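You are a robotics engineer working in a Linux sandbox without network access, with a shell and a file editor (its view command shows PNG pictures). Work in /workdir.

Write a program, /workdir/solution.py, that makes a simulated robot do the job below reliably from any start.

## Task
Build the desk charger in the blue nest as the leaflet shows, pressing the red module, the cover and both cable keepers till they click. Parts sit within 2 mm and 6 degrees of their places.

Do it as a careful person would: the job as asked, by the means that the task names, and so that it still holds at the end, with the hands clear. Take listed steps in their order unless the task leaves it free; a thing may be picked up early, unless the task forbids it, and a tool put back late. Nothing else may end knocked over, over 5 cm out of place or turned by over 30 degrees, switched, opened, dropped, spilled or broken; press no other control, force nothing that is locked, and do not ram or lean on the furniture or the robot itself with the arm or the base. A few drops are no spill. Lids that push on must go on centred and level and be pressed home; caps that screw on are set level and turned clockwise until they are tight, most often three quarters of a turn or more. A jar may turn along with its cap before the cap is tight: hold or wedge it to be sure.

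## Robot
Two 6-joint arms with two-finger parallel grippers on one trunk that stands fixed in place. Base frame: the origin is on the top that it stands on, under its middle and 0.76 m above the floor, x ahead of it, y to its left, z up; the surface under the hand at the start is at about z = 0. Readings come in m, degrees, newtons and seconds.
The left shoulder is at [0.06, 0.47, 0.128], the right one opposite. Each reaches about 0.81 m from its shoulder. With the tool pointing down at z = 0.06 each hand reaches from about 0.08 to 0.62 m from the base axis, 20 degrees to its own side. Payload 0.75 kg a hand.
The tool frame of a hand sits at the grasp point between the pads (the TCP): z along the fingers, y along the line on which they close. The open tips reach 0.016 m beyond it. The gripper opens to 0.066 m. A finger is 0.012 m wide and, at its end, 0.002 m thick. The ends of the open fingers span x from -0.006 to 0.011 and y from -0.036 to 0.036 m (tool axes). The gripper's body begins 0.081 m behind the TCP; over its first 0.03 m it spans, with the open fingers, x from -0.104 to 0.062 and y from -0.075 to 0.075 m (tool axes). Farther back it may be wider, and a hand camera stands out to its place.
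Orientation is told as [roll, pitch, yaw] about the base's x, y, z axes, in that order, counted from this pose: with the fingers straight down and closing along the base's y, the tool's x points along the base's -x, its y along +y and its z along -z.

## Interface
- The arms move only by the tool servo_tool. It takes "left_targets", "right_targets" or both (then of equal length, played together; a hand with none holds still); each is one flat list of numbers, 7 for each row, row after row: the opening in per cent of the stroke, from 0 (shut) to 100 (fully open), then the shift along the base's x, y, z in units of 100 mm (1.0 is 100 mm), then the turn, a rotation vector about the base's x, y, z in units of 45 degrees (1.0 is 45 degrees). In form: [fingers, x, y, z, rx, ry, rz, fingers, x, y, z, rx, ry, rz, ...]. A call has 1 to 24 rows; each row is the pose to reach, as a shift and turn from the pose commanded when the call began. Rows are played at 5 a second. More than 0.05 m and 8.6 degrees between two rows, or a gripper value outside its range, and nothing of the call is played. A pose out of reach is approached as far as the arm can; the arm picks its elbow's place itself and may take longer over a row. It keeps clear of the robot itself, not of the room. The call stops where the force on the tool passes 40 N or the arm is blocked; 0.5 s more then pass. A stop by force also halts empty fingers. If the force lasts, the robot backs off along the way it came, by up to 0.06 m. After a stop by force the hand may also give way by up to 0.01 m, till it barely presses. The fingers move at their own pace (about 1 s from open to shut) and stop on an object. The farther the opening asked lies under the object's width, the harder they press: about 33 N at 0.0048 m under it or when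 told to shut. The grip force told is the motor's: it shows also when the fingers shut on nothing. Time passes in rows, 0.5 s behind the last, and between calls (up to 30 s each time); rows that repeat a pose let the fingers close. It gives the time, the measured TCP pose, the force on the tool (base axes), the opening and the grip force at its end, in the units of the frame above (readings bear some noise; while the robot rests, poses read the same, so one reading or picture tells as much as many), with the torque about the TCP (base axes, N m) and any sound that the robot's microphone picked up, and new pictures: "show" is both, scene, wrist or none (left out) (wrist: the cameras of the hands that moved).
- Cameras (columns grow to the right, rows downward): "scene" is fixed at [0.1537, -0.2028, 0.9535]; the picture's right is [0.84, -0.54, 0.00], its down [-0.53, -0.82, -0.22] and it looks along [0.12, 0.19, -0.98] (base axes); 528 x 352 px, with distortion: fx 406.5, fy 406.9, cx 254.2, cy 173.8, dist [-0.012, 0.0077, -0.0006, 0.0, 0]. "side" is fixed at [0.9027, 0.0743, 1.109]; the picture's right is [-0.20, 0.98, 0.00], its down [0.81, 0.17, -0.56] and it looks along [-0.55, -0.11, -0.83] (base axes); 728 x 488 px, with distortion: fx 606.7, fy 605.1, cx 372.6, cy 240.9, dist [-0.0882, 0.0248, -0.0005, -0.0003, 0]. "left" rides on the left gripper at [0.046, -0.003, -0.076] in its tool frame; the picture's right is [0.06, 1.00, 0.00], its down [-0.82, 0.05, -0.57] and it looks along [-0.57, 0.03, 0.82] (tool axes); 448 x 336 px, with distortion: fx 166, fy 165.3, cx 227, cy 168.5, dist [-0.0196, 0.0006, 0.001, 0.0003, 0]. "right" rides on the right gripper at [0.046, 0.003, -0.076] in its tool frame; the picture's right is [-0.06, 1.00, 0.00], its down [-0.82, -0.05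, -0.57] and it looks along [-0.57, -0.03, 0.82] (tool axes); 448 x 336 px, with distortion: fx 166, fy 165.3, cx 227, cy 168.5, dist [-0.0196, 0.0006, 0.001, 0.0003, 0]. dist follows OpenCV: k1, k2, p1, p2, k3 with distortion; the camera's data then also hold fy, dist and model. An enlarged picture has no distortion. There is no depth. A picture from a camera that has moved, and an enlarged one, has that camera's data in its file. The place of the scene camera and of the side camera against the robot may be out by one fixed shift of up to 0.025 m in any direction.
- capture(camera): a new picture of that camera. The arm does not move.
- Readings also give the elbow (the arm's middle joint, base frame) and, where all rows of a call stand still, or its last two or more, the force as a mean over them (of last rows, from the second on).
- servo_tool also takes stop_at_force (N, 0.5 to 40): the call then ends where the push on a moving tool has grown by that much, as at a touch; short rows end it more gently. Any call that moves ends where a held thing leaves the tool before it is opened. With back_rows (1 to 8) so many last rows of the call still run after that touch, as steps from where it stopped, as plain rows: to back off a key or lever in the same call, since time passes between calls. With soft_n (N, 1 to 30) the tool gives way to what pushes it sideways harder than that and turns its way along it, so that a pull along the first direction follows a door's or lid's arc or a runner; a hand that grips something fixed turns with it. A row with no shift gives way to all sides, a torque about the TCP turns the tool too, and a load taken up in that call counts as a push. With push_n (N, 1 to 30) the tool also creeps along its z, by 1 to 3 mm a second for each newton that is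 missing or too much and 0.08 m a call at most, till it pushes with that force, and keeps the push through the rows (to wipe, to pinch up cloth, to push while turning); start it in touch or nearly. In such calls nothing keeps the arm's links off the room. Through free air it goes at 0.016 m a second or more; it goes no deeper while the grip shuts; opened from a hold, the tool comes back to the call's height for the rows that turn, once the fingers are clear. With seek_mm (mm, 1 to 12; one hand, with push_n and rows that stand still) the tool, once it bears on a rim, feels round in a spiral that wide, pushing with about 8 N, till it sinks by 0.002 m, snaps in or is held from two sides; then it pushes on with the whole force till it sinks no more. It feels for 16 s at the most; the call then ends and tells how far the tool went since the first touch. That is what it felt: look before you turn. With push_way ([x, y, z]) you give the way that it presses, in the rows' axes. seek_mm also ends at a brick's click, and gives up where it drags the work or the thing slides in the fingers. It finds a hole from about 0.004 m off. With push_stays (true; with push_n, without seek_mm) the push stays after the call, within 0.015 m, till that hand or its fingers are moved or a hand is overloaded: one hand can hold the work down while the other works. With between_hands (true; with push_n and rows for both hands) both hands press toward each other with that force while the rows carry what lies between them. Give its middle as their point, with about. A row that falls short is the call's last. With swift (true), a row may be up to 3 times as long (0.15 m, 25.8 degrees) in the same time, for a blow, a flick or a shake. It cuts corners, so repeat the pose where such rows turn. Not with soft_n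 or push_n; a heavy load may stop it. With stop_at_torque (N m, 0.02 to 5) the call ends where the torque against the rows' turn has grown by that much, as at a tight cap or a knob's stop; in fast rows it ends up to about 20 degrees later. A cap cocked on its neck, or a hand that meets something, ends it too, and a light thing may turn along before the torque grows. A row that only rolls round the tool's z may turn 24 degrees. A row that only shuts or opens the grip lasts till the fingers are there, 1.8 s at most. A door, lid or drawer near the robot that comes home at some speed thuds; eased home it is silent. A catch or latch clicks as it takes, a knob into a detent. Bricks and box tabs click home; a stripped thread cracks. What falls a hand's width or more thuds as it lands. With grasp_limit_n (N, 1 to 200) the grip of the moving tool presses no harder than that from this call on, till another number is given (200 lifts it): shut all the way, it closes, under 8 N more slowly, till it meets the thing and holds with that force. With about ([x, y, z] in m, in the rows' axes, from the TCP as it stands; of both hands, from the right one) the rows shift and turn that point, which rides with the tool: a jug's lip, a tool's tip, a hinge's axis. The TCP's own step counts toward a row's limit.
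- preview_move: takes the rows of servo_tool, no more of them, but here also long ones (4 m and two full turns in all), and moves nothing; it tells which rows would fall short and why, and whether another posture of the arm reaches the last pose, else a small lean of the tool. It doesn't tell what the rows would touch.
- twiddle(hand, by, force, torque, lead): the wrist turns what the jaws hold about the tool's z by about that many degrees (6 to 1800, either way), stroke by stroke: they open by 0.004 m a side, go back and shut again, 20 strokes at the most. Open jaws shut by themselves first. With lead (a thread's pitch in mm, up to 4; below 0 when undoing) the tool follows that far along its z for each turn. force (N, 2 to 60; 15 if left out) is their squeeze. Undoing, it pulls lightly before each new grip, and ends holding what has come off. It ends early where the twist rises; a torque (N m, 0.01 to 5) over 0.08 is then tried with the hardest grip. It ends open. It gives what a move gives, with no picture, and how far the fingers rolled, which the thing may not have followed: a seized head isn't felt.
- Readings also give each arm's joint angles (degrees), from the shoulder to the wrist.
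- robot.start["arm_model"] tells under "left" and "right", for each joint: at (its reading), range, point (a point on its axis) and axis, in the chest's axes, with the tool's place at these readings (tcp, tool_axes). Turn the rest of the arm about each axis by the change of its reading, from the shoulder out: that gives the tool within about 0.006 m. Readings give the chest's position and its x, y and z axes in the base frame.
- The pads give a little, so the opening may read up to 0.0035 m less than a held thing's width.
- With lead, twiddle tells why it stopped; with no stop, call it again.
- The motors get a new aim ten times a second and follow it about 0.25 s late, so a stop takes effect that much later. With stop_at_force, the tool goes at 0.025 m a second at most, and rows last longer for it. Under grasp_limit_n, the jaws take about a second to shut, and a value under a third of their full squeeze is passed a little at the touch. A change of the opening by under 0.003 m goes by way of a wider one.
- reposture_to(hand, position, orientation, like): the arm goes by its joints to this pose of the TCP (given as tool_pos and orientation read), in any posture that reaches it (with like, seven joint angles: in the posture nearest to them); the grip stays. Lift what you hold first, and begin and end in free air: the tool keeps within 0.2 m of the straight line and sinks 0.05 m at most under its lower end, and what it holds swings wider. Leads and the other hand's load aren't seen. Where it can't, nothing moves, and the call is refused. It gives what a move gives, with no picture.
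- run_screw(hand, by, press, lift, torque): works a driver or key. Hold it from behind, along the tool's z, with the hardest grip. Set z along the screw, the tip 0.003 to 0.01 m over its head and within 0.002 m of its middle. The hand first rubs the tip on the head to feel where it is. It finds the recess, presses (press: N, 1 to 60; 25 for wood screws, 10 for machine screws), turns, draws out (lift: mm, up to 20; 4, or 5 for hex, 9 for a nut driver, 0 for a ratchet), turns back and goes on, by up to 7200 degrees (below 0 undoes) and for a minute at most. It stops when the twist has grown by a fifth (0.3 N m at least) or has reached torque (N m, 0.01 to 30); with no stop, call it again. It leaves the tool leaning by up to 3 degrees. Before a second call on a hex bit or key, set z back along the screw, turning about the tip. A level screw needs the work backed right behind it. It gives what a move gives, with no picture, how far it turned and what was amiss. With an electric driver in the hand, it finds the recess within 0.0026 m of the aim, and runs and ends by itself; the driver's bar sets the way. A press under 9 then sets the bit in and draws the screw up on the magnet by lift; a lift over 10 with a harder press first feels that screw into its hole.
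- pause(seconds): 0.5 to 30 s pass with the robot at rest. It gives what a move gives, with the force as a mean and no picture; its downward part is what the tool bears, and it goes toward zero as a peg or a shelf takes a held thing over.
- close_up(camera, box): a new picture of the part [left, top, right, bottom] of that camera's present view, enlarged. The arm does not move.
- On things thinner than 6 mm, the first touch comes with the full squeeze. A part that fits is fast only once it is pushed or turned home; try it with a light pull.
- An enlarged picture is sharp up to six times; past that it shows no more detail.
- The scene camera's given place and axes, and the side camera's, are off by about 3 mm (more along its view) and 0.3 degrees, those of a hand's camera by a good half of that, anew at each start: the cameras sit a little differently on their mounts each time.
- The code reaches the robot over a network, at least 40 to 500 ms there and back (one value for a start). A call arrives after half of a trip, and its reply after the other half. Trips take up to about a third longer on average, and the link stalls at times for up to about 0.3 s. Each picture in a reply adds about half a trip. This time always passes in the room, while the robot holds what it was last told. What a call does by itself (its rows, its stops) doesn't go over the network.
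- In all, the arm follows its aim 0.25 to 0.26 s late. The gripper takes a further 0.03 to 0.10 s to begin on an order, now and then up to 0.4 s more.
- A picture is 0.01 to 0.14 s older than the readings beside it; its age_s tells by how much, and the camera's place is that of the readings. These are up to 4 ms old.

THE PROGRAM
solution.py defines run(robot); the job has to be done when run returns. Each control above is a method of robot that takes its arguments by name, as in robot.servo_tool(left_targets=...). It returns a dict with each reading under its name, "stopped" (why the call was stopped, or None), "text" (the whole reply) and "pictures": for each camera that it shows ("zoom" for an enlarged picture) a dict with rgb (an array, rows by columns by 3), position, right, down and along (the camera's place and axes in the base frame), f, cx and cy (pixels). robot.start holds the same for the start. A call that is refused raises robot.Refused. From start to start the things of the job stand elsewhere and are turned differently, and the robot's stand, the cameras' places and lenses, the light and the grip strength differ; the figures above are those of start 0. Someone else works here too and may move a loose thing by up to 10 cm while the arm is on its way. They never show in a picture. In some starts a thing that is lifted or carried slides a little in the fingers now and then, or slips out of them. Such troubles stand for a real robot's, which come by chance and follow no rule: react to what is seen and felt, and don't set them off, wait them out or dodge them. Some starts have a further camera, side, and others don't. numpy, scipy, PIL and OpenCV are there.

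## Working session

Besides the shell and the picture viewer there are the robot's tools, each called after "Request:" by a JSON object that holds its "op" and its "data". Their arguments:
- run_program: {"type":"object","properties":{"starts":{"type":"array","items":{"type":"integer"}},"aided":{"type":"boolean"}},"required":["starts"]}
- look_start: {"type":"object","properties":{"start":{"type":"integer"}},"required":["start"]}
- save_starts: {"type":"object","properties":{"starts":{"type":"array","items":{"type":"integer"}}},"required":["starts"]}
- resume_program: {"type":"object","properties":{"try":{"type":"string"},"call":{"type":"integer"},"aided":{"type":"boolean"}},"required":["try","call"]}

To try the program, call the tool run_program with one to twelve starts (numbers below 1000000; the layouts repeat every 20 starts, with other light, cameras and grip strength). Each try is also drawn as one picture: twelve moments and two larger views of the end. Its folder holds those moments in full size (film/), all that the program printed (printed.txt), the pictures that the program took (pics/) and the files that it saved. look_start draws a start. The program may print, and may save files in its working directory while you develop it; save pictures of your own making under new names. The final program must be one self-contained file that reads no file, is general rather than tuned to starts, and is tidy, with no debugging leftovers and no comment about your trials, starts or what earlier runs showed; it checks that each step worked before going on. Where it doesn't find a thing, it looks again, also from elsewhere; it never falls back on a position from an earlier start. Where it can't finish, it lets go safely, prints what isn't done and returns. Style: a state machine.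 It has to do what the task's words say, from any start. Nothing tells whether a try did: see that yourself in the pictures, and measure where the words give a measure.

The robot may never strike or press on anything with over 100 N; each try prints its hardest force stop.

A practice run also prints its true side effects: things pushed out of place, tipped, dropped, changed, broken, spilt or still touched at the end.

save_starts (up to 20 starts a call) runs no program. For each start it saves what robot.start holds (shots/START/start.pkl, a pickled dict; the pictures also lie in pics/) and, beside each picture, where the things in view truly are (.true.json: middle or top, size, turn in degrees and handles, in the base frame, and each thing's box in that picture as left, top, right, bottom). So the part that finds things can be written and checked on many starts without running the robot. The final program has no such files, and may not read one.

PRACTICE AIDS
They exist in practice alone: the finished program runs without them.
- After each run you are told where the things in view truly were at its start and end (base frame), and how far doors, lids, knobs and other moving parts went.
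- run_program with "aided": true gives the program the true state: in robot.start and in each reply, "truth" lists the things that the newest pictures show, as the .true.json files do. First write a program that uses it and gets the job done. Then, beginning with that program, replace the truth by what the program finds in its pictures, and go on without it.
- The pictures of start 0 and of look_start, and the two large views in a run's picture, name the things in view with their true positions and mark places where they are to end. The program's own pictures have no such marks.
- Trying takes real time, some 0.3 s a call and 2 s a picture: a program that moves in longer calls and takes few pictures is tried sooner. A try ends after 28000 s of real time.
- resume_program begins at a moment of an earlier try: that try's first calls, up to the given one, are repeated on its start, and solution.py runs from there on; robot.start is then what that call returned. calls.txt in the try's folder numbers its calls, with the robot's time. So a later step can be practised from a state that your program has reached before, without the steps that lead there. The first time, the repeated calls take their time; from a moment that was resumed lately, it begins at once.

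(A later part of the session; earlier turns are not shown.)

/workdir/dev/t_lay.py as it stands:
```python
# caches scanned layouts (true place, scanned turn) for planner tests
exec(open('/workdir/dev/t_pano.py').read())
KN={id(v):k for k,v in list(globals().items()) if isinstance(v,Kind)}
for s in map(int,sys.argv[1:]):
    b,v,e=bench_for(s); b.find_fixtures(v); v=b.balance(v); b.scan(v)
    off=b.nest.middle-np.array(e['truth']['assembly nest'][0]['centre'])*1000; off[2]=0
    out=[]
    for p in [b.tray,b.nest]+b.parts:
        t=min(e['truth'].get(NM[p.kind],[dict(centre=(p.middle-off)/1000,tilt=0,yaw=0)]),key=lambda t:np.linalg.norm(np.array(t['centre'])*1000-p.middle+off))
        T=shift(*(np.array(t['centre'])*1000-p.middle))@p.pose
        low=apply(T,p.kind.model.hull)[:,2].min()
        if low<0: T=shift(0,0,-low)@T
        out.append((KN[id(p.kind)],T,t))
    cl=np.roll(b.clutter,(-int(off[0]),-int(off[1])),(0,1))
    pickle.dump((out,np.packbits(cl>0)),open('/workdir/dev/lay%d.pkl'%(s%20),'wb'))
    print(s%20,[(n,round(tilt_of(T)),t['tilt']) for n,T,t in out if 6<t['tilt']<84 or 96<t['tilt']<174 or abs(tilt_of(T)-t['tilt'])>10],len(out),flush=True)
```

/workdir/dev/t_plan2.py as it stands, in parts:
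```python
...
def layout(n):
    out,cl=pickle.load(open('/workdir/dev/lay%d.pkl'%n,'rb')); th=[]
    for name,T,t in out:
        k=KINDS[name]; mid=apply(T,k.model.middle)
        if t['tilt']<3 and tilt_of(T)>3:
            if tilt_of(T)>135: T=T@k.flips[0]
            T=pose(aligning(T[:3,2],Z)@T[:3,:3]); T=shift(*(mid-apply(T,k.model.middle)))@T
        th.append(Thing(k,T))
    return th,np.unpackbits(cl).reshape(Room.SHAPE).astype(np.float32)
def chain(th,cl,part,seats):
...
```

```bash
cd /workdir; export OMP_NUM_THREADS=1 OPENBLAS_NUM_THREADS=1; sed -i 's/np.packbits(cl>0)/cl.astype(np.uint8)/' dev/t_lay.py; sed -i 's/np.unpackbits(cl).reshape(Room.SHAPE).astype(np.float32)/cl.astype(np.float32)/' dev/t_plan2.py
(nice python dev/t_lay.py $(seq 20 39) > /tmp/lay.txt 2>&1; nice python dev/t_plan2.py all $(seq 0 19) > /tmp/plan_a.txt 2>&1) > /dev/null 2>&1 &
sleep 20; cat /tmp/lay.txt
```

```text
(no output)
```

Request:
{"op": "run_program", "data": {"starts": [140,144,158,141,143,145,147,153,149], "aided": true}}

```text
start 140: the program ran to its end; ended at 1110 s after 524 calls; force stops 0; side effects: board was pushed out of place; picture: runs/026_start140/film.png
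truly, at the start (base frame, m): assembly nest middle [0.19, -0.074, 0.011], turned -76.0 degrees; lower housing middle [0.46, 0.158, 0.021], turned 179.0 degrees; main board middle [0.517, -0.119, 0.018], turned -81.0 degrees; mains inlet middle [0.254, 0.15, 0.011], turned 110.0 degrees; blue port block middle [0.517, -0.065, 0.009], turned 6.0 degrees; orange port block middle [0.361, 0.066, 0.023], turned 162.0 degrees; cooling block middle [0.379, -0.142, 0.021], turned -90.0 degrees; light guide middle [0.277, 0.059, 0.016], turned 4.0 degrees; control module middle [0.202, 0.063, 0.003], turned -66.0 degrees; top cover middle [0.277, -0.223, 0.013], turned 178.0 degrees; cable keeper middle [0.445, -0.027, 0.02], turned -50.0 degrees; cable keeper middle [0.348, -0.014, 0.02], turned 127.0 degrees; kit tray middle [0.395, -0.022, 0.006], turned -90.0 degrees; closing jig middle [0.33, 0.22, 0.021], turned -90.0 degrees; screwed charger board middle [0.475, 0.22, 0.02], turned -80.0 degrees; feeder side door middle [0.445, -0.459, 0.271], turned to 0.0 degrees (shut 0.0, open 110.0)
truly, at the end (base frame, m): assembly nest middle [0.19, -0.074, 0.011], turned -76.0 degrees; lower housing middle [0.19, -0.074, 0.026], turned -76.0 degrees; main board middle [0.517, -0.119, 0.018], turned -81.0 degrees; mains inlet middle [0.178, -0.027, 0.033], turned -76.0 degrees; blue port block middle [0.147, -0.24, 0.011], turned -61.0 degrees; orange port block middle [0.19, -0.125, 0.033], turned -76.0 degrees; cooling block middle [0.379, -0.142, 0.021], turned -90.0 degrees; light guide middle [0.277, 0.059, 0.016], turned 4.0 degrees; control module middle [0.202, 0.063, 0.003], turned -66.0 degrees; top cover middle [0.277, -0.223, 0.013], turned 178.0 degrees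; cable keeper middle [0.445, -0.027, 0.02], turned -50.0 degrees; cable keeper middle [0.348, -0.014, 0.02], turned 127.0 degrees; usb test plug middle [0.203, 0.525, 0.004], turned -90.0 degrees; fitted charger board middle [0.267, 0.436, 0.01], turned -105.0 degrees; charger middle [0.278, 0.433, 0.01], turned -105.0 degrees; tester power button middle [0.244, 0.575, 0.027], slid to -0.0 (shut 0.0, open 0.003)
truly, parts that move: feeder side door turns from 0 (shut) to 110 (open) degrees: 0 at the start, 0 to 0 on the way, 0 at the end; tester power button slides from 0 (shut) to 3 (open) mm: -0 at the start, -0 to -0 on the way, -0 at the end
lower housing: something is in the way of the fingers
Not fitted: blue port block, top cover, first cable keeper, second cable keeper
END done 3 calls 524 t=1110 real=1550 cpu=204

start 144: the program ran to its end; ended at 1642 s after 955 calls; force stops 0; side effects: none; picture: runs/026_start144/film.png
truly, at the start (base frame, m): assembly nest middle [0.184, -0.033, 0.011], turned -160.0 degrees; lower housing middle [0.457, 0.09, 0.02], turned -90.0 degrees; main board middle [0.47, -0.164, 0.023], turned -178.0 degrees; mains inlet middle [0.346, 0.147, 0.023], turned -65.0 degrees; blue port block middle [0.376, -0.173, 0.023], turned -24.0 degrees; orange port block middle [0.315, -0.219, 0.009], turned 99.0 degrees; cooling block middle [0.388, -0.055, 0.017], turned -63.0 degrees; light guide middle [0.278, 0.137, 0.016], turned 123.0 degrees; control module middle [0.225, 0.091, 0.003], turned -155.0 degrees; top cover middle [0.457, -0.038, 0.018], turned -90.0 degrees; cable keeper middle [0.232, -0.148, 0.008], turned -111.0 degrees; cable keeper middle [0.413, 0.203, 0.008], turned 65.0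 degrees; kit tray middle [0.395, -0.022, 0.006], turned -90.0 degrees; closing jig middle [0.33, 0.22, 0.021], turned -90.0 degrees; torn foam tray middle [0.446, -0.294, 0.01], turned -105.0 degrees; screwed charger board middle [0.475, 0.22, 0.02], turned -80.0 degrees
truly, at the end (base frame, m): assembly nest middle [0.184, -0.033, 0.011], turned -160.0 degrees; lower housing middle [0.184, -0.032, 0.026], turned 20.0 degrees; main board middle [0.47, -0.164, 0.023], turned -178.0 degrees; mains inlet middle [0.139, -0.049, 0.033], turned 20.0 degrees; blue port block middle [0.226, -0.004, 0.033], turned 20.0 degrees; orange port block middle [0.235, -0.028, 0.033], turned 20.0 degrees; cooling block middle [0.388, -0.055, 0.017], turned -56.0 degrees; light guide middle [0.278, 0.137, 0.016], turned 123.0 degrees; control module middle [0.225, 0.091, 0.003], turned -155.0 degrees; top cover middle [0.184, -0.032, 0.042], turned 19.0 degrees; cable keeper middle [0.154, -0.043, 0.057], turned -160.0 degrees; cable keeper middle [0.177, -0.035, 0.057], turned 19.0 degrees; usb test plug middle [0.203, 0.525, 0.004], turned -90.0 degrees; electric screwdriver middle [0.268, -0.47, 0.02], turned -33.0 degrees; fitted charger board middle [0.267, 0.436, 0.01], turned -105.0 degrees; charger middle [0.278, 0.433, 0.01], turned -105.0 degrees
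truly, parts that move: feeder side door turns from 0 (shut) to 110 (open) degrees: 0 at the start, 0 to 0 on the way, 0 at the end
top cover: the right hand met something on its way
top cover: something is in the way of the fingers
top cover: something is in the way of the fingers
top cover: something is in the way of the fingers
top cover: something is in the way of the fingers
top cover: it does not sit in its place
second cable keeper: something is in the way of the fingers
second cable keeper: something is in the way of the fingers
second cable keeper: something is in the way of the fingers
second cable keeper: something is in the way of the fingers
second cable keeper: something is in the way of the fingers
second cable keeper: something is in the way of the fingers
second cable keeper: something is in the way of the fingers
second cable keeper: something is in the way of the fingers
second cable keeper: something is in the way of the fingers
The charger is built.
END done 7 calls 955 t=1642 real=2267 cpu=212

start 158: the program ran to its end; ended at 1286 s after 589 calls; force stops 0; side effects: none; picture: runs/026_start158/film.png
truly, at the start (base frame, m): assembly nest middle [0.18, 0.058, 0.011], turned -158.0 degrees; lower housing middle [0.457, 0.19, 0.02], turned -90.0 degrees; main board middle [0.455, -0.05, 0.022], turned -90.0 degrees; mains inlet middle [0.33, -0.009, 0.023], turned 152.0 degrees; blue port block middle [0.389, 0.273, 0.009], turned 22.0 degrees; orange port block middle [0.285, -0.119, 0.009], turned -33.0 degrees; cooling block middle [0.517, 0.014, 0.005], turned 29.0 degrees; light guide middle [0.38, 0.126, 0.026], turned -92.0 degrees; control module middle [0.242, -0.059, 0.003], turned -71.0 degrees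; top cover middle [0.457, 0.062, 0.018], turned -90.0 degrees; cable keeper middle [0.191, 0.199, 0.008], turned -45.0 degrees; cable keeper middle [0.287, -0.168, 0.008], turned -11.0 degrees; kit tray middle [0.395, 0.078, 0.006], turned -90.0 degrees; closing jig middle [0.33, 0.32, 0.021], turned -90.0 degrees; screwed charger board middle [0.475, 0.32, 0.02], turned -80.0 degrees; unscrewed charger board middle [0.59, 0.298, 0.03], turned -86.0 degrees
truly, at the end (base frame, m): assembly nest middle [0.18, 0.058, 0.011], turned -158.0 degrees; lower housing middle [0.18, 0.058, 0.026], turned 21.0 degrees; main board middle [0.455, -0.05, 0.022], turned -90.0 degrees; mains inlet middle [0.134, 0.04, 0.033], turned 21.0 degrees; blue port block middle [0.148, 0.262, 0.009], turned 30.0 degrees; orange port block middle [0.23, 0.063, 0.033], turned 21.0 degrees; cooling block middle [0.517, 0.014, 0.005], turned 29.0 degrees; light guide middle [0.38, 0.126, 0.026], turned -92.0 degrees; control module middle [0.242, -0.059, 0.003], turned -71.0 degrees; top cover middle [0.457, 0.062, 0.018], turned -90.0 degrees; cable keeper middle [0.191, 0.199, 0.008], turned -45.0 degrees; cable keeper middle [0.287, -0.168, 0.008], turned -11.0 degrees; electric screwdriver middle [0.268, -0.37, 0.02], turned -33.0 degrees
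truly, parts that move: feeder side door turns from 0 (shut) to 110 (open) degrees: 0 at the start, 0 to 0 on the way, 0 at the end; air valve turns from 0 (shut) to 90 (open) degrees: 90 at the start, 90 to 90 on the way, 90 at the end; direction switch slides from 0 (shut) to 12 (open) mm: 0 at the start, 0 to 0 on the way, 0 at the end
Not fitted: blue port block, top cover, first cable keeper, second cable keeper
END done 3 calls 589 t=1286 real=1737 cpu=228

start 141: the program ran to its end; ended at 757 s after 390 calls; force stops 0; side effects: none; picture: runs/026_start141/film.png
truly, at the start (base frame, m): assembly nest middle [0.226, -0.028, 0.011], turned -85.0 degrees; lower housing middle [0.457, 0.09, 0.02], turned -90.0 degrees; main board middle [0.455, -0.15, 0.022], turned -90.0 degrees; mains inlet middle [0.515, 0.114, 0.011], turned -129.0 degrees; blue port block middle [0.507, -0.143, 0.011], turned 176.0 degrees; orange port block middle [0.206, -0.152, 0.011], turned -100.0 degrees; cooling block middle [0.275, -0.185, 0.005], turned -129.0 degrees; light guide middle [0.19, 0.098, 0.016], turned -177.0 degrees; control module middle [0.261, 0.133, 0.003], turned 7.0 degrees; top cover middle [0.457, -0.038, 0.018], turned -90.0 degrees; cable keeper middle [0.327, 0.021, 0.02], turned 179.0 degrees; cable keeper middle [0.369, -0.129, 0.02], turned -87.0 degrees; closing jig middle [0.33, 0.22, 0.021], turned -90.0 degrees; kit tray middle [0.395, -0.022, 0.006], turned -90.0 degrees; screwed charger board middle [0.475, 0.22, 0.02], turned -80.0 degrees; torn foam tray middle [0.446, -0.294, 0.01], turned -105.0 degrees
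truly, at the end (base frame, m): assembly nest middle [0.226, -0.028, 0.011], turned -85.0 degrees; lower housing middle [0.226, -0.027, 0.026], turned 95.0 degrees; main board middle [0.454, -0.15, 0.022], turned -90.0 degrees; mains inlet middle [0.23, -0.076, 0.033], turned 95.0 degrees; blue port block middle [0.209, 0.02, 0.033], turned 95.0 degrees; orange port block middle [0.235, 0.023, 0.033], turned 95.0 degrees; cooling block middle [0.276, -0.184, 0.005], turned -130.0 degrees; light guide middle [0.19, 0.098, 0.016], turned -177.0 degrees; control module middle [0.261, 0.133, 0.003], turned 7.0 degrees; top cover middle [0.226, -0.027, 0.042], turned 95.0 degrees; cable keeper middle [0.226, -0.035, 0.057], turned 95.0 degrees; cable keeper middle [0.228, -0.059, 0.057], turned -85.0 degrees; usb test plug middle [0.203, 0.525, 0.004], turned -90.0 degrees; fitted charger board middle [0.267, 0.436, 0.01], turned -105.0 degrees; charger middle [0.278, 0.433, 0.01], turned -105.0 degrees; electric screwdriver middle [0.268, -0.47, 0.02], turned -33.0 degrees
truly, parts that move: feeder side door turns from 0 (shut) to 110 (open) degrees: 0 at the start, 0 to 0 on the way, 0 at the end
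second cable keeper: the fingers did not close on it as planned
The charger is built.
END done 7 calls 390 t=756 real=1172 cpu=111

start 143: the program ran to its end; ended at 1639 s after 787 calls; force stops 0; side effects: none; picture: runs/026_start143/film.png
truly, at the start (base frame, m): assembly nest middle [0.17, -0.093, 0.011], turned 160.0 degrees; lower housing middle [0.457, -0.01, 0.02], turned -90.0 degrees; main board middle [0.455, -0.25, 0.022], turned -90.0 degrees; mains inlet middle [0.437, 0.086, 0.011], turned -178.0 degrees; blue port block middle [0.384, -0.232, 0.023], turned 130.0 degrees; orange port block middle [0.371, -0.272, 0.023], turned 117.0 degrees; cooling block middle [0.521, 0.049, 0.005], turned -2.0 degrees; light guide middle [0.22, -0.257, 0.016], turned -73.0 degrees; control module middle [0.325, -0.002, 0.018], turned -90.0 degrees; top cover middle [0.457, -0.138, 0.018], turned -90.0 degrees; cable keeper middle [0.512, -0.251, 0.007], turned 164.0 degrees; cable keeper middle [0.262, -0.271, 0.008], turned -48.0 degrees; closing jig middle [0.33, 0.12, 0.021], turned -90.0 degrees; kit tray middle [0.395, -0.122, 0.006], turned -90.0 degrees; screwed charger board middle [0.475, 0.12, 0.02], turned -80.0 degrees; fitted charger board middle [0.291, 0.234, 0.01], turned -50.0 degrees
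truly, at the end (base frame, m): assembly nest middle [0.17, -0.093, 0.011], turned 160.0 degrees; lower housing middle [0.17, -0.093, 0.026], turned -20.0 degrees; main board middle [0.455, -0.25, 0.022], turned -90.0 degrees; mains inlet middle [0.124, -0.076, 0.033], turned -20.0 degrees; blue port block middle [0.22, -0.097, 0.033], turned -20.0 degrees; orange port block middle [0.211, -0.122, 0.033], turned -20.0 degrees; cooling block middle [0.521, 0.049, 0.005], turned -2.0 degrees; light guide middle [0.22, -0.257, 0.016], turned -73.0 degrees; control module middle [0.325, -0.002, 0.018], turned -90.0 degrees; top cover middle [0.17, -0.093, 0.042], turned -20.0 degrees; cable keeper middle [0.14, -0.082, 0.057], turned -20.0 degrees; cable keeper middle [0.163, -0.09, 0.057], turned -20.0 degrees; usb test plug middle [0.203, 0.425, 0.004], turned -90.0 degrees; tester power button middle [0.244, 0.475, 0.027], slid to -0.0 (shut 0.0, open 0.003); test button middle [0.244, 0.522, 0.027], slid to -0.0 (shut 0.0, open 0.003); fitted charger board middle [0.267, 0.336, 0.01], turned -105.0 degrees
truly, parts that move: tester power button slides from 0 (shut) to 3 (open) mm: -0 at the start, -0 to -0 on the way, -0 at the end; test button slides from 0 (shut) to 3 (open) mm: -0 at the start, -0 to -0 on the way, -0 at the end
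top cover: it does not sit in its place
top cover: its place is not where it was
top cover: its place is not where it was
top cover: its place is not where it was
The charger is built.
END done 7 calls 787 t=1639 real=2362 cpu=151

start 145: the program ran to its end; ended at 988 s after 553 calls; force stops 0; side effects: none; picture: runs/026_start145/film.png
truly, at the start (base frame, m): assembly nest middle [0.188, -0.107, 0.011], turned -112.0 degrees; lower housing middle [0.446, -0.02, 0.022], turned -16.0 degrees; main board middle [0.455, -0.25, 0.022], turned -90.0 degrees; mains inlet middle [0.414, 0.086, 0.011], turned -151.0 degrees; blue port block middle [0.262, -0.266, 0.011], turned 136.0 degrees; orange port block middle [0.521, -0.161, 0.011], turned 145.0 degrees; cooling block middle [0.385, -0.157, 0.017], turned -18.0 degrees; light guide middle [0.22, 0.042, 0.016], turned -46.0 degrees; control module middle [0.27, -0.08, 0.003], turned -12.0 degrees; top cover middle [0.457, -0.138, 0.018], turned -90.0 degrees; cable keeper middle [0.534, 0.102, 0.008], turned 161.0 degrees; cable keeper middle [0.266, -0.375, 0.008], turned 106.0 degrees; closing jig middle [0.33, 0.12, 0.021], turned -90.0 degrees; screwed charger board middle [0.475, 0.12, 0.02], turned -80.0 degrees; fitted charger board middle [0.291, 0.234, 0.01], turned -50.0 degrees; charger middle [0.3, 0.242, 0.01], turned -50.0 degrees
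truly, at the end (base frame, m): assembly nest middle [0.188, -0.107, 0.011], turned -113.0 degrees; lower housing middle [0.188, -0.106, 0.026], turned -113.0 degrees; main board middle [0.454, -0.25, 0.022], turned -90.0 degrees; mains inlet middle [0.207, -0.061, 0.033], turned -113.0 degrees; blue port block middle [0.18, -0.156, 0.033], turned -113.0 degrees; orange port block middle [0.157, -0.146, 0.033], turned -113.0 degrees; cooling block middle [0.384, -0.157, 0.017], turned -117.0 degrees; light guide middle [0.22, 0.042, 0.016], turned -46.0 degrees; control module middle [0.27, -0.08, 0.003], turned -12.0 degrees; top cover middle [0.188, -0.106, 0.042], turned -113.0 degrees; cable keeper middle [0.2, -0.077, 0.057], turned 67.0 degrees; cable keeper middle [0.191, -0.099, 0.057], turned 67.0 degrees; usb test plug middle [0.203, 0.425, 0.004], turned -90.0 degrees; tester power button middle [0.244, 0.475, 0.027], slid to -0.0 (shut 0.0, open 0.003); test button middle [0.244, 0.522, 0.027], slid to -0.0 (shut 0.0, open 0.003); fitted charger board middle [0.267, 0.336, 0.01], turned -105.0 degrees
truly, parts that move: feeder side door turns from 0 (shut) to 110 (open) degrees: 0 at the start, 0 to 0 on the way, 0 at the end; tester power button slides from 0 (shut) to 3 (open) mm: -0 at the start, -0 to -0 on the way, -0 at the end; test button slides from 0 (shut) to 3 (open) mm: -0 at the start, -0 to -0 on the way, -0 at the end; direction switch slides from 0 (shut) to 12 (open) mm: 0 at the start, 0 to 0 on the way, 0 at the end
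top cover: it does not sit in its place
The charger is built.
END done 7 calls 553 t=988 real=1732 cpu=109

start 147: the program ran to its end; ended at 729 s after 393 calls; force stops 0; side effects: none; picture: runs/026_start147/film.png
truly, at the start (base frame, m): assembly nest middle [0.179, -0.134, 0.011], turned 105.0 degrees; lower housing middle [0.457, 0.04, 0.02], turned -90.0 degrees; main board middle [0.308, -0.26, 0.02], turned -28.0 degrees; mains inlet middle [0.222, 0.046, 0.011], turned -92.0 degrees; blue port block middle [0.345, -0.148, 0.023], turned -165.0 degrees; orange port block middle [0.346, -0.082, 0.023], turned -73.0 degrees; cooling block middle [0.506, -0.225, 0.012], turned 180.0 degrees; light guide middle [0.177, 0.031, 0.016], turned 112.0 degrees; control module middle [0.325, 0.048, 0.018], turned -90.0 degrees; top cover middle [0.457, -0.088, 0.018], turned -90.0 degrees; cable keeper middle [0.275, 0.092, 0.008], turned 34.0 degrees; cable keeper middle [0.469, -0.186, 0.019], turned -88.0 degrees; kit tray middle [0.395, -0.072, 0.006], turned -90.0 degrees; closing jig middle [0.33, 0.17, 0.021], turned -90.0 degrees; feeder side door middle [0.445, -0.509, 0.271], turned to 0.0 degrees (shut 0.0, open 110.0); torn foam tray middle [0.446, -0.344, 0.01], turned -105.0 degrees
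truly, at the end (base frame, m): assembly nest middle [0.179, -0.134, 0.011], turned 104.0 degrees; lower housing middle [0.179, -0.134, 0.026], turned -76.0 degrees; main board middle [0.308, -0.26, 0.02], turned -28.0 degrees; mains inlet middle [0.167, -0.087, 0.033], turned -76.0 degrees; blue port block middle [0.204, -0.178, 0.033], turned -76.0 degrees; orange port block middle [0.178, -0.185, 0.033], turned -76.0 degrees; cooling block middle [0.506, -0.225, 0.013], turned 180.0 degrees; light guide middle [0.177, 0.031, 0.016], turned 112.0 degrees; control module middle [0.325, 0.048, 0.018], turned -90.0 degrees; top cover middle [0.179, -0.134, 0.042], turned -76.0 degrees; cable keeper middle [0.177, -0.127, 0.057], turned -76.0 degrees; cable keeper middle [0.171, -0.103, 0.057], turned -76.0 degrees; usb test plug middle [0.203, 0.475, 0.004], turned -90.0 degrees; fitted charger board middle [0.267, 0.386, 0.01], turned -105.0 degrees; tester power button middle [0.244, 0.525, 0.027], slid to -0.0 (shut 0.0, open 0.003); charger middle [0.278, 0.383, 0.01], turned -105.0 degrees
truly, parts that move: feeder side door turns from 0 (shut) to 110 (open) degrees: 0 at the start, 0 to 0 on the way, 0 at the end; tester power button slides from 0 (shut) to 3 (open) mm: -0 at the start, -0 to -0 on the way, -0 at the end; test button slides from 0 (shut) to 3 (open) mm: -0 at the start, -0 to -0 on the way, -0 at the end
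The charger is built.
END done 7 calls 393 t=729 real=1259 cpu=98

start 153: the program ran to its end; ended at 1466 s after 815 calls; force stops 0; side effects: none; picture: runs/026_start153/film.png
truly, at the start (base frame, m): assembly nest middle [0.23, 0.089, 0.011], turned -92.0 degrees; lower housing middle [0.457, 0.19, 0.02], turned -90.0 degrees; main board middle [0.455, -0.05, 0.022], turned -90.0 degrees; mains inlet middle [0.334, 0.084, 0.023], turned -92.0 degrees; blue port block middle [0.223, -0.059, 0.011], turned -101.0 degrees; orange port block middle [0.384, -0.014, 0.023], turned 99.0 degrees; cooling block middle [0.267, -0.07, 0.005], turned 163.0 degrees; light guide middle [0.327, -0.042, 0.024], turned 39.0 degrees; control module middle [0.269, 0.221, 0.003], turned -40.0 degrees; top cover middle [0.457, 0.062, 0.018], turned -90.0 degrees; cable keeper middle [0.319, 0.136, 0.02], turned -59.0 degrees; cable keeper middle [0.316, -0.111, 0.011], turned 151.0 degrees; feeder side door middle [0.445, -0.359, 0.271], turned to 0.0 degrees (shut 0.0, open 110.0); torn foam tray middle [0.446, -0.194, 0.01], turned -105.0 degrees; closing jig middle [0.33, 0.32, 0.021], turned -90.0 degrees; kit tray middle [0.395, 0.078, 0.006], turned -90.0 degrees
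truly, at the end (base frame, m): assembly nest middle [0.23, 0.089, 0.011], turned -92.0 degrees; lower housing middle [0.23, 0.09, 0.026], turned 88.0 degrees; main board middle [0.455, -0.05, 0.022], turned -90.0 degrees; mains inlet middle [0.229, 0.041, 0.033], turned 88.0 degrees; blue port block middle [0.219, 0.139, 0.033], turned 88.0 degrees; orange port block middle [0.245, 0.138, 0.033], turned 88.0 degrees; cooling block middle [0.268, -0.068, 0.005], turned 163.0 degrees; light guide middle [0.327, -0.042, 0.024], turned 39.0 degrees; control module middle [0.269, 0.221, 0.003], turned -40.0 degrees; top cover middle [0.23, 0.09, 0.042], turned 89.0 degrees; cable keeper middle [0.188, 0.26, 0.013], turned 32.0 degrees; cable keeper middle [0.23, 0.082, 0.057], turned -92.0 degrees; direction switch middle [0.242, -0.478, 0.02], slid to 0.0 (shut 0.0, open 0.012); electric screwdriver middle [0.268, -0.37, 0.02], turned -33.0 degrees; fitted charger board middle [0.291, 0.434, 0.01], turned -50.0 degrees; fitted charger board middle [0.267, 0.536, 0.01], turned -105.0 degrees
truly, parts that move: feeder side door turns from 0 (shut) to 110 (open) degrees: 0 at the start, 0 to 0 on the way, 0 at the end; direction switch slides from 0 (shut) to 12 (open) mm: 0 at the start, 0 to 0 on the way, 0 at the end
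second cable keeper: something is in the way of the fingers
second cable keeper: it is no longer where it was seen
second cable keeper: something is in the way of the fingers
second cable keeper: something is in the way of the fingers
second cable keeper: something is in the way of the fingers
second cable keeper: something is in the way of the fingers
second cable keeper: something is in the way of the fingers
second cable keeper: something is in the way of the fingers
second cable keeper: something is in the way of the fingers
second cable keeper: something is in the way of the fingers
second cable keeper: the fingers did not close on it as planned
Not fitted: second cable keeper
END done 6 calls 815 t=1466 real=2196 cpu=185

start 149: the program ran to its end; ended at 1187 s after 611 calls; force stops 0; side effects: none; picture: runs/026_start149/film.png
truly, at the start (base frame, m): assembly nest middle [0.182, 0.048, 0.011], turned -84.0 degrees; lower housing middle [0.457, 0.19, 0.02], turned -90.0 degrees; main board middle [0.455, -0.05, 0.022], turned -90.0 degrees; mains inlet middle [0.515, -0.073, 0.011], turned -63.0 degrees; blue port block middle [0.34, 0.096, 0.023], turned -159.0 degrees; orange port block middle [0.376, 0.138, 0.023], turned -13.0 degrees; cooling block middle [0.379, -0.042, 0.021], turned -90.0 degrees; control module middle [0.409, 0.303, 0.003], turned -143.0 degrees; top cover middle [0.457, 0.062, 0.018], turned -90.0 degrees; cable keeper middle [0.237, 0.316, 0.008], turned 63.0 degrees; cable keeper middle [0.343, -0.077, 0.02], turned -147.0 degrees; kit tray middle [0.395, 0.078, 0.006], turned -90.0 degrees; feeder side door middle [0.445, -0.359, 0.271], turned to 0.0 degrees (shut 0.0, open 110.0); closing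 jig middle [0.33, 0.32, 0.021], turned -90.0 degrees; torn foam tray middle [0.446, -0.194, 0.01], turned -105.0 degrees; screwed charger board middle [0.475, 0.32, 0.02], turned -80.0 degrees
truly, at the end (base frame, m): assembly nest middle [0.182, 0.048, 0.011], turned -84.0 degrees; lower housing middle [0.181, 0.048, 0.026], turned 96.0 degrees; main board middle [0.455, -0.05, 0.022], turned -90.0 degrees; mains inlet middle [0.187, -0.001, 0.033], turned 96.0 degrees; blue port block middle [0.164, 0.095, 0.033], turned 96.0 degrees; orange port block middle [0.19, 0.098, 0.033], turned 96.0 degrees; cooling block middle [0.379, -0.042, 0.021], turned -90.0 degrees; control module middle [0.409, 0.303, 0.003], turned -143.0 degrees; top cover middle [0.181, 0.048, 0.042], turned 96.0 degrees; cable keeper middle [0.182, 0.04, 0.057], turned -84.0 degrees; cable keeper middle [0.185, 0.016, 0.057], turned -84.0 degrees; electric screwdriver middle [0.268, -0.37, 0.02], turned -33.0 degrees
truly, parts that move: feeder side door turns from 0 (shut) to 110 (open) degrees: 0 at the start, 0 to 0 on the way, 0 at the end; manual feed button slides from 0 (shut) to 3 (open) mm: -0 at the start, -0 to -0 on the way, -0 at the end; direction switch slides from 0 (shut) to 12 (open) mm: 0 at the start, 0 to 0 on the way, 0 at the end; counter reset button slides from 0 (shut) to 3 (open) mm: -0 at the start, -0 to -0 on the way, -0 at the end
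The charger is built.
END done 7 calls 611 t=1187 real=1904 cpu=109
```

```bash
cd /workdir; ls runs | tail -15; wc -l src/*.py; cat /tmp/plan_a.txt | tail -40 | cut -c1-200
```

```text
025_start125
025_start127
025_start130
025_start133
025_start134
025_start138
026_start140
026_start141
026_start143
026_start144
026_start145
026_start147
026_start149
026_start153
026_start158
   100 src/a_geom.py
   187 src/b_model.py
   148 src/c_parts.py
   248 src/d_fit.py
   205 src/e_find.py
   198 src/f_arm.py
   194 src/g_belief.py
   270 src/h_plan.py
   380 src/j_bench.py
   455 src/k_job.py
  2385 total
0 nest 190,-75 yaw 104 HOU 16.9l22/0 | BOA 1.7r11/30 | GUI 0.1l1/0 | COO 0.0r1/0 | MOD 6.7r41/44z13 | INL 2.6l1/0>1.1r15/14 | ORA 0.3l0/0 | BLU 6.5r15/15>4.7l45/44>1.5l14/14 | COV 0.1r6/0 | KEE 0.7r16
0 nest 190,-75 yaw -75 HOU 17.7l22/0 | BOA 1.7r11/29 | GUI 0.5r1/0 | COO 0.0r1/0 | MOD 5.9r41/45z16 | INL 1.0l1/0 | ORA 1.1r14/15 | BLU 6.2r15/15>4.4r45/44>1.3r0/0 | COV 0.1r6/0 | KEE 0.7r16/14 | KEE 
1 nest 226,-28 yaw 94 HOU 0.2l0/0 | BOA 0.0r1/0 | GUI 0.1l1/0 | COO 6.9r4/0>4.9r45/44 | MOD 9.0l1/0z17>7.0r45/44z21 | INL 1.8l0/0 | ORA 0.3r0/0 | BLU 1.1r0/0 | COV 0.7r15/15 | KEE 0.2r1/0 | KEE 0.3r1/
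1 nest 226,-28 yaw -85 HOU 0.2l0/0 | BOA 0.0r1/0 | GUI 0.1l1/0 | COO 6.9r4/0>4.9r45/44 | MOD 7.8l1/0z17>5.5r45/44z16 | INL 1.3l0/0 | ORA 0.3r0/0 | BLU 1.1r0/0 | COV 0.7r15/14 | KEE 0.2r1/0 | KEE 0.3l1
2 nest 190,-14 yaw 84 HOU 0.2l0/0 | BOA 0.0r0/0 | GUI 0.1l1/0 | COO 8.0l41/15>5.2l45/45 | MOD 1.0l1/0z18 | INL 0.7l0/0 | ORA 0.4r0/0 | BLU 1.5l15/14 | COV 0.6r13/15 | KEE 0.3l0/0 | KEE 0.7r2/0
2 nest 190,-14 yaw -95 HOU 0.2l0/0 | BOA 0.0r0/0 | GUI 0.1l1/0 | COO 8.0l41/15>5.2l45/45 | MOD 1.0l1/0z18 | INL 0.7l0/0 | ORA 0.4r0/0 | BLU 1.8l0/0 | COV 0.7r13/14 | KEE 0.3l0/0 | KEE 0.7r2/0
3 nest 170,-93 yaw 160 HOU 0.9r15/14 | BOA 0.0r1/0 | GUI 0.1r1/0 | COO 7.7l29/29>5.1r44/45 | MOD 0.6r0/0z18 | INL 1.3l14/14 | ORA 0.3r0/0 | BLU 1.5r15/14 | COV 0.1r0/0 | KEE 0.2r0/0 | KEE 5.4r2/0>3.7r
3 nest 170,-93 yaw -19 HOU 0.8r15/15 | BOA 0.0r1/0 | GUI 0.1r1/0 | COO 7.7l29/29>5.1r44/45 | MOD 0.6r0/0z18 | INL 1.1l0/0 | ORA 1.0r0/0 | BLU 2.7r0/0>1.2r0/0 | COV 0.1r0/0 | KEE 0.2r0/0 | KEE 5.4r2/0>
4 nest 184,-33 yaw 20 HOU 0.2l0/0 | BOA 0.0r0/0 | GUI 0.1l2/0 | COO 5.4r43/44 | MOD 7.7l3/0z18>5.4l45/44z16 | INL 0.7l0/0 | ORA 5.0r2/0>3.5r45/45>0.4r0/0 | BLU 1.3r0/0 | COV 0.7r14/14 | KEE 0.8l15/14 
4 nest 184,-33 yaw -159 HOU 0.2l0/0 | BOA 0.0r0/0 | GUI 0.1l2/0 | COO 5.5r43/44 | MOD 8.5r26/60z18 | INL 0.7l0/0 | ORA 5.0r2/0>3.5r45/45>0.4r0/0 | BLU 1.3r0/0 | COV 0.7r14/15 | KEE 0.8l15/14 | KEE 0.3
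5 nest 188,-107 yaw 67 HOU 0.8r15/14 | BOA 0.0r2/0 | GUI 0.1r1/0 | COO 6.8r4/0>4.8l45/45 | MOD 9.3l28/30z11>5.5l45/45z16 | INL 2.5l0/0>1.0r0/0 | ORA 0.4r1/0 | BLU 1.5r15/14 | COV 0.1r0/0 | KEE 0.2r0/0
5 nest 188,-107 yaw -112 HOU 0.8r15/15 | BOA 0.0r2/0 | GUI 0.1r1/0 | COO 6.8r4/0>4.8l45/45 | MOD 10.7l28/30z11>6.2l45/45z21 | INL 0.7l0/0 | ORA 0.4r1/0 | BLU 1.5r15/15 | COV 0.1r0/0 | KEE 0.2r0/0 | KE
6 nest 188,125 yaw 29 HOU 0.2l0/0 | BOA 0.4r14/15 | GUI 0.1l0/0 | COO 5.0l46/45 | MOD 5.7l45/45z16 | INL 0.7l1/0 | ORA 1.0l14/15 | BLU 1.5l15/14 | COV 0.3l0/0 | KEE 2.1l31/30 | KEE 0.3l1/0
6 nest 188,125 yaw -150 HOU 0.2l0/0 | BOA 0.5l15/15 | GUI 0.1l0/0 | COO 4.9l46/45 | MOD 6.5l45/45z21 | INL 0.7l1/0 | ORA 1.0l14/14 | BLU 1.4l15/15 | COV 0.3l0/0 | KEE 2.1l31/30 | KEE 0.3l1/0
7 nest 179,-134 yaw 104 HOU 2.2r29/29 | BOA 0.0r13/0 | GUI 0.1r2/0 | COO 7.3r8/30>5.0r45/44 | MOD 1.1r14/14z18 | INL 0.7r1/0 | ORA 0.2r1/0 | BLU 1.3r0/0 | COV 0.1r0/0 | KEE 0.7r14/14 | KEE 0.3r1/0
7 nest 179,-134 yaw -75 HOU 0.8l15/14 | BOA 0.0r13/0 | GUI 0.1r2/0 | COO 7.3r8/30>5.0r45/44 | MOD 1.1r14/15z18 | INL 0.7r1/0 | ORA 0.2r1/0 | BLU 1.3r0/0 | COV 0.1r0/0 | KEE 0.7r14/14 | KEE 0.3r1/0
8 nest 186,89 yaw 20 HOU 8.5l30/30>0.2l0/0 | BOA 0.0l0/0 | GUI 5.3r52/44 | COO 6.7r0/0>4.9l45/45 | MOD 13.1l44/45z14 | INL 0.7l0/0 | ORA 2.4l30/29 | BLU 1.5l15/15 | COV 0.3l1/0 | KEE 0.2l1/0 | KEE 0.5
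8 nest 186,89 yaw -159 HOU 8.1l30/30 | BOA 0.0l0/0 | GUI 5.3l52/44 | COO 6.6r0/0>4.8l45/45 | MOD 15.2l14/15z17>6.2l45/45z21 | INL 0.7l0/0 | ORA 2.5r30/29>0.4l0/0 | BLU 1.3r0/0 | COV 0.3l1/0 | KEE 0.2l
9 nest 182,48 yaw 95 HOU 0.2l0/0 | BOA 0.5r16/15 | GUI 0.1l1/0 | COO 0.0r0/0 | MOD 9.2l16/15z18>6.6r45/44z21 | INL 2.5r15/15 | ORA 0.4l2/0 | BLU 1.7l0/0 | COV 0.2l0/0 | KEE 0.2l1/0 | KEE 0.4r1/0
9 nest 182,48 yaw -84 HOU 0.2l0/0 | BOA 0.5r13/14 | GUI 0.1l1/0 | COO 0.0r0/0 | MOD 8.9l16/15z18>5.8r45/44z16 | INL 2.7r15/14 | ORA 0.4l2/0 | BLU 1.5l15/15 | COV 0.3l0/0 | KEE 0.2l1/0 | KEE 0.7r1/0
10 nest 188,-68 yaw 116 HOU 1.3l0/0 | BOA 0.0r0/0 | GUI 0.1r2/0 | COO 5.1r44/44 | MOD 8.0r1/0z17>5.7r44/45z16 | INL 0.9r1/0 | ORA 0.4l2/0 | BLU 1.5r15/14 | COV 0.2r2/0 | KEE 0.4l0/0 | KEE 5.1r45/45>0.
10 nest 188,-68 yaw -63 HOU 0.8l14/15 | BOA 0.0r0/0 | GUI 0.1r2/0 | COO 5.1r44/44 | MOD 7.6r1/0z17>5.4r44/44z16 | INL 0.7l1/0 | ORA 0.7r17/14 | BLU 1.5r15/15 | COV 0.2r2/0 | KEE 0.2l0/0 | KEE 5.1r45/4
11 nest 195,67 yaw -5 HOU 0.2l2/0 | BOA 0.5r16/15 | GUI 5.4l51/44 | COO 6.8r4/0>5.0l45/45 | MOD 7.7l0/0z17>5.4l45/45z16 | INL 0.7l0/0 | ORA 1.5r15/14 | BLU 1.0l1/0 | COV 0.3l0/0 | KEE 0.3r0/0 | KEE 0.
11 nest 195,67 yaw 174 HOU 0.2l2/0 | BOA 0.5r14/14 | GUI 5.4l51/45 | COO 6.8r4/0>5.0l45/45 | MOD 8.0l0/0z17>6.2l45/45z21 | INL 0.7l0/0 | ORA 1.7r15/15 | BLU 1.0l1/0 | COV 0.3l0/0 | KEE 0.3r0/0 | KEE 0
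12 nest 210,-9 yaw 83 HOU 0.2l0/0 | BOA 0.0r1/0 | GUI 0.1l1/0 | COO 7.1r4/0>5.2l45/44 | MOD 6.5l41/44z14 | INL 0.7l1/0 | ORA 0.3l0/0 | BLU 1.4r0/0 | COV 0.6r14/14 | KEE 5.3r8/15>3.5r45/44>0.2r0/0 | KE
12 nest 210,-9 yaw -96 HOU 0.2l0/0 | BOA 0.0r1/0 | GUI 0.1l1/0 | COO 7.1r4/0>5.2l45/44 | MOD 9.9r3/0z18>8.1l45/44z21 | INL 0.7l1/0 | ORA 0.3l0/0 | BLU 1.4r0/0 | COV 0.7r14/15 | KEE 5.3r8/15>3.5r45/44>
13 nest 230,89 yaw 88 HOU 0.2l1/0 | BOA 1.4r16/15 | GUI 0.5l0/0 | COO 6.9r1/0>5.0l45/44 | MOD 15.4l7/0z15>5.5l45/44z16 | INL 0.7l1/0 | ORA 1.1l15/14 | BLU 1.3l0/0 | COV 0.2l1/0 | KEE 0.8r20/15 | KEE 0
13 nest 230,89 yaw -91 HOU 0.2l1/0 | BOA 0.5r13/15 | GUI 0.1r0/0 | COO 6.9r1/0>5.0l45/44 | MOD 16.1l20/14z18>6.0r45/45z16 | INL 0.7l1/0 | ORA 0.3r0/0 | BLU 1.3r0/0 | COV 0.2l1/0 | KEE 0.8r20/15 | KEE 
14 nest 175,-53 yaw 74 HOU 0.2l0/0 | BOA 1.7r4/30>0.0r0/0 | GUI 1.0r17/15 | COO 2.3l24/30 | MOD 19.7l30/30z14>5.4l45/45z16 | INL 1.1l14/15 | ORA 0.2l0/0 | BLU 1.5l15/14 | COV 1.2r14/15 | KEE 2.1r30/15
14 nest 175,-53 yaw -105 HOU 0.2l0/0 | BOA 1.6r4/30 | GUI 0.9r17/15 | COO 2.2l24/30 | MOD 20.0l30/30z14>6.2l45/45z21 | INL 0.7l0/0 | ORA 0.6l15/14 | BLU 2.7r30/30 | COV 0.7l15/15 | KEE 2.1r30/15 | KEE
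15 nest 187,-93 yaw 61 HOU 0.7l0/0 | BOA 0.0r0/0 | GUI 0.6l13/14 | COO 5.0l46/45 | MOD 7.9l3/0z17>5.4l45/45z16 | INL 0.9r2/0 | ORA 0.4r3/0 | BLU 3.7l30/30>1.3l0/0 | COV 0.7r14/15 | KEE 0.7l14/15 | KEE
15 nest 187,-93 yaw -118 HOU 0.7l0/0 | BOA 0.0r0/0 | GUI 0.7l13/14 | COO 5.0l46/45 | MOD 8.2l3/0z18>6.2l45/45z21 | INL 0.7l2/0 | ORA 0.4r3/0 | BLU 3.7l30/30>1.3r0/0 | COV 0.7r14/14 | KEE 0.7l14/14 | K
16 nest 175,-26 yaw 83 HOU 0.2l0/0 | BOA 0.1l15/0 | GUI 0.1l1/0 | COO 7.0r8/0>5.3l45/44 | MOD 8.2l1/0z18>5.8l45/44z16 | INL 0.7r0/0 | ORA 0.7r0/0 | BLU 1.5r15/14 | COV 0.7r16/14 | KEE 0.2r0/0 | KEE 1.
16 nest 175,-26 yaw -96 HOU 0.2l0/0 | BOA 0.1l15/0 | GUI 0.1l1/0 | COO 7.1r8/0>5.3l45/44 | MOD 8.6l1/0z18>6.6l45/44z21 | INL 1.6r0/0 | ORA 0.7r0/0 | BLU 1.1r0/0 | COV 0.7r16/15 | KEE 0.2r0/0 | KEE 1.5
17 nest 170,-55 yaw 84 HOU 1.4l0/0 | BOA 0.0r0/0 | GUI 0.1l0/0 | COO 6.2l47/45 | MOD 8.2l1/0z18>5.9l45/45z16 | INL 0.7r0/0 | ORA 0.2r0/0 | BLU 1.5l15/14 | COV 0.2r0/0 | KEE 0.2r0/0 | KEE 0.3r0/0
17 nest 170,-55 yaw -95 HOU 0.8l14/15 | BOA 0.0r0/0 | GUI 0.2l0/0 | COO 6.3l47/45 | MOD 8.5l1/0z18>6.7l45/45z21 | INL 0.7r0/0 | ORA 0.2r0/0 | BLU 2.8l14/14>1.2r15/15 | COV 0.2r0/0 | KEE 0.2r0/0 | KEE 
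18 nest 180,58 yaw 21 HOU 0.2l0/0 | BOA 0.5r15/14 | GUI 0.1l0/0 | COO 8.2l19/15>4.9l45/45 | MOD 12.2r0/0z18>8.8l0/0z18>6.5l45/45z14 | INL 0.7l0/0 | ORA 4.3l49/45>0.4r0/0 | BLU 6.4l21/15>4.7l45/44>1.5l
18 nest 180,58 yaw -158 HOU 0.2l0/0 | BOA 0.5r13/14 | GUI 0.1l0/0 | COO 8.2l19/15>4.9l45/45 | MOD 13.5r0/0z18>11.7l30/60z21 | INL 0.7l0/0 | ORA 4.2l49/45>0.4r0/0 | BLU 6.3l21/15>4.6l45/44>1.4l14/14 | 
19 nest 202,98 yaw 69 HOU 0.2l0/0 | BOA 0.1r1/0 | GUI 0.9r16/15 | COO 5.1l48/45 | MOD 9.6r1/0z18>7.3l45/44z16 | INL 0.7l0/0 | ORA 0.5l0/0 | BLU 1.5l15/14 | COV 2.1l30/30 | KEE 1.0l14/14 | KEE 0.5r1/0
19 nest 202,98 yaw -110 HOU 0.2l0/0 | BOA 0.5r13/15 | GUI 0.6r16/15 | COO 5.1l48/45 | MOD 7.8r1/0z18>5.6l45/45z16 | INL 0.7l0/0 | ORA 0.4r0/0 | BLU 1.3r0/0 | COV 0.7r14/15 | KEE 1.0l14/14 | KEE 1.1r13
```

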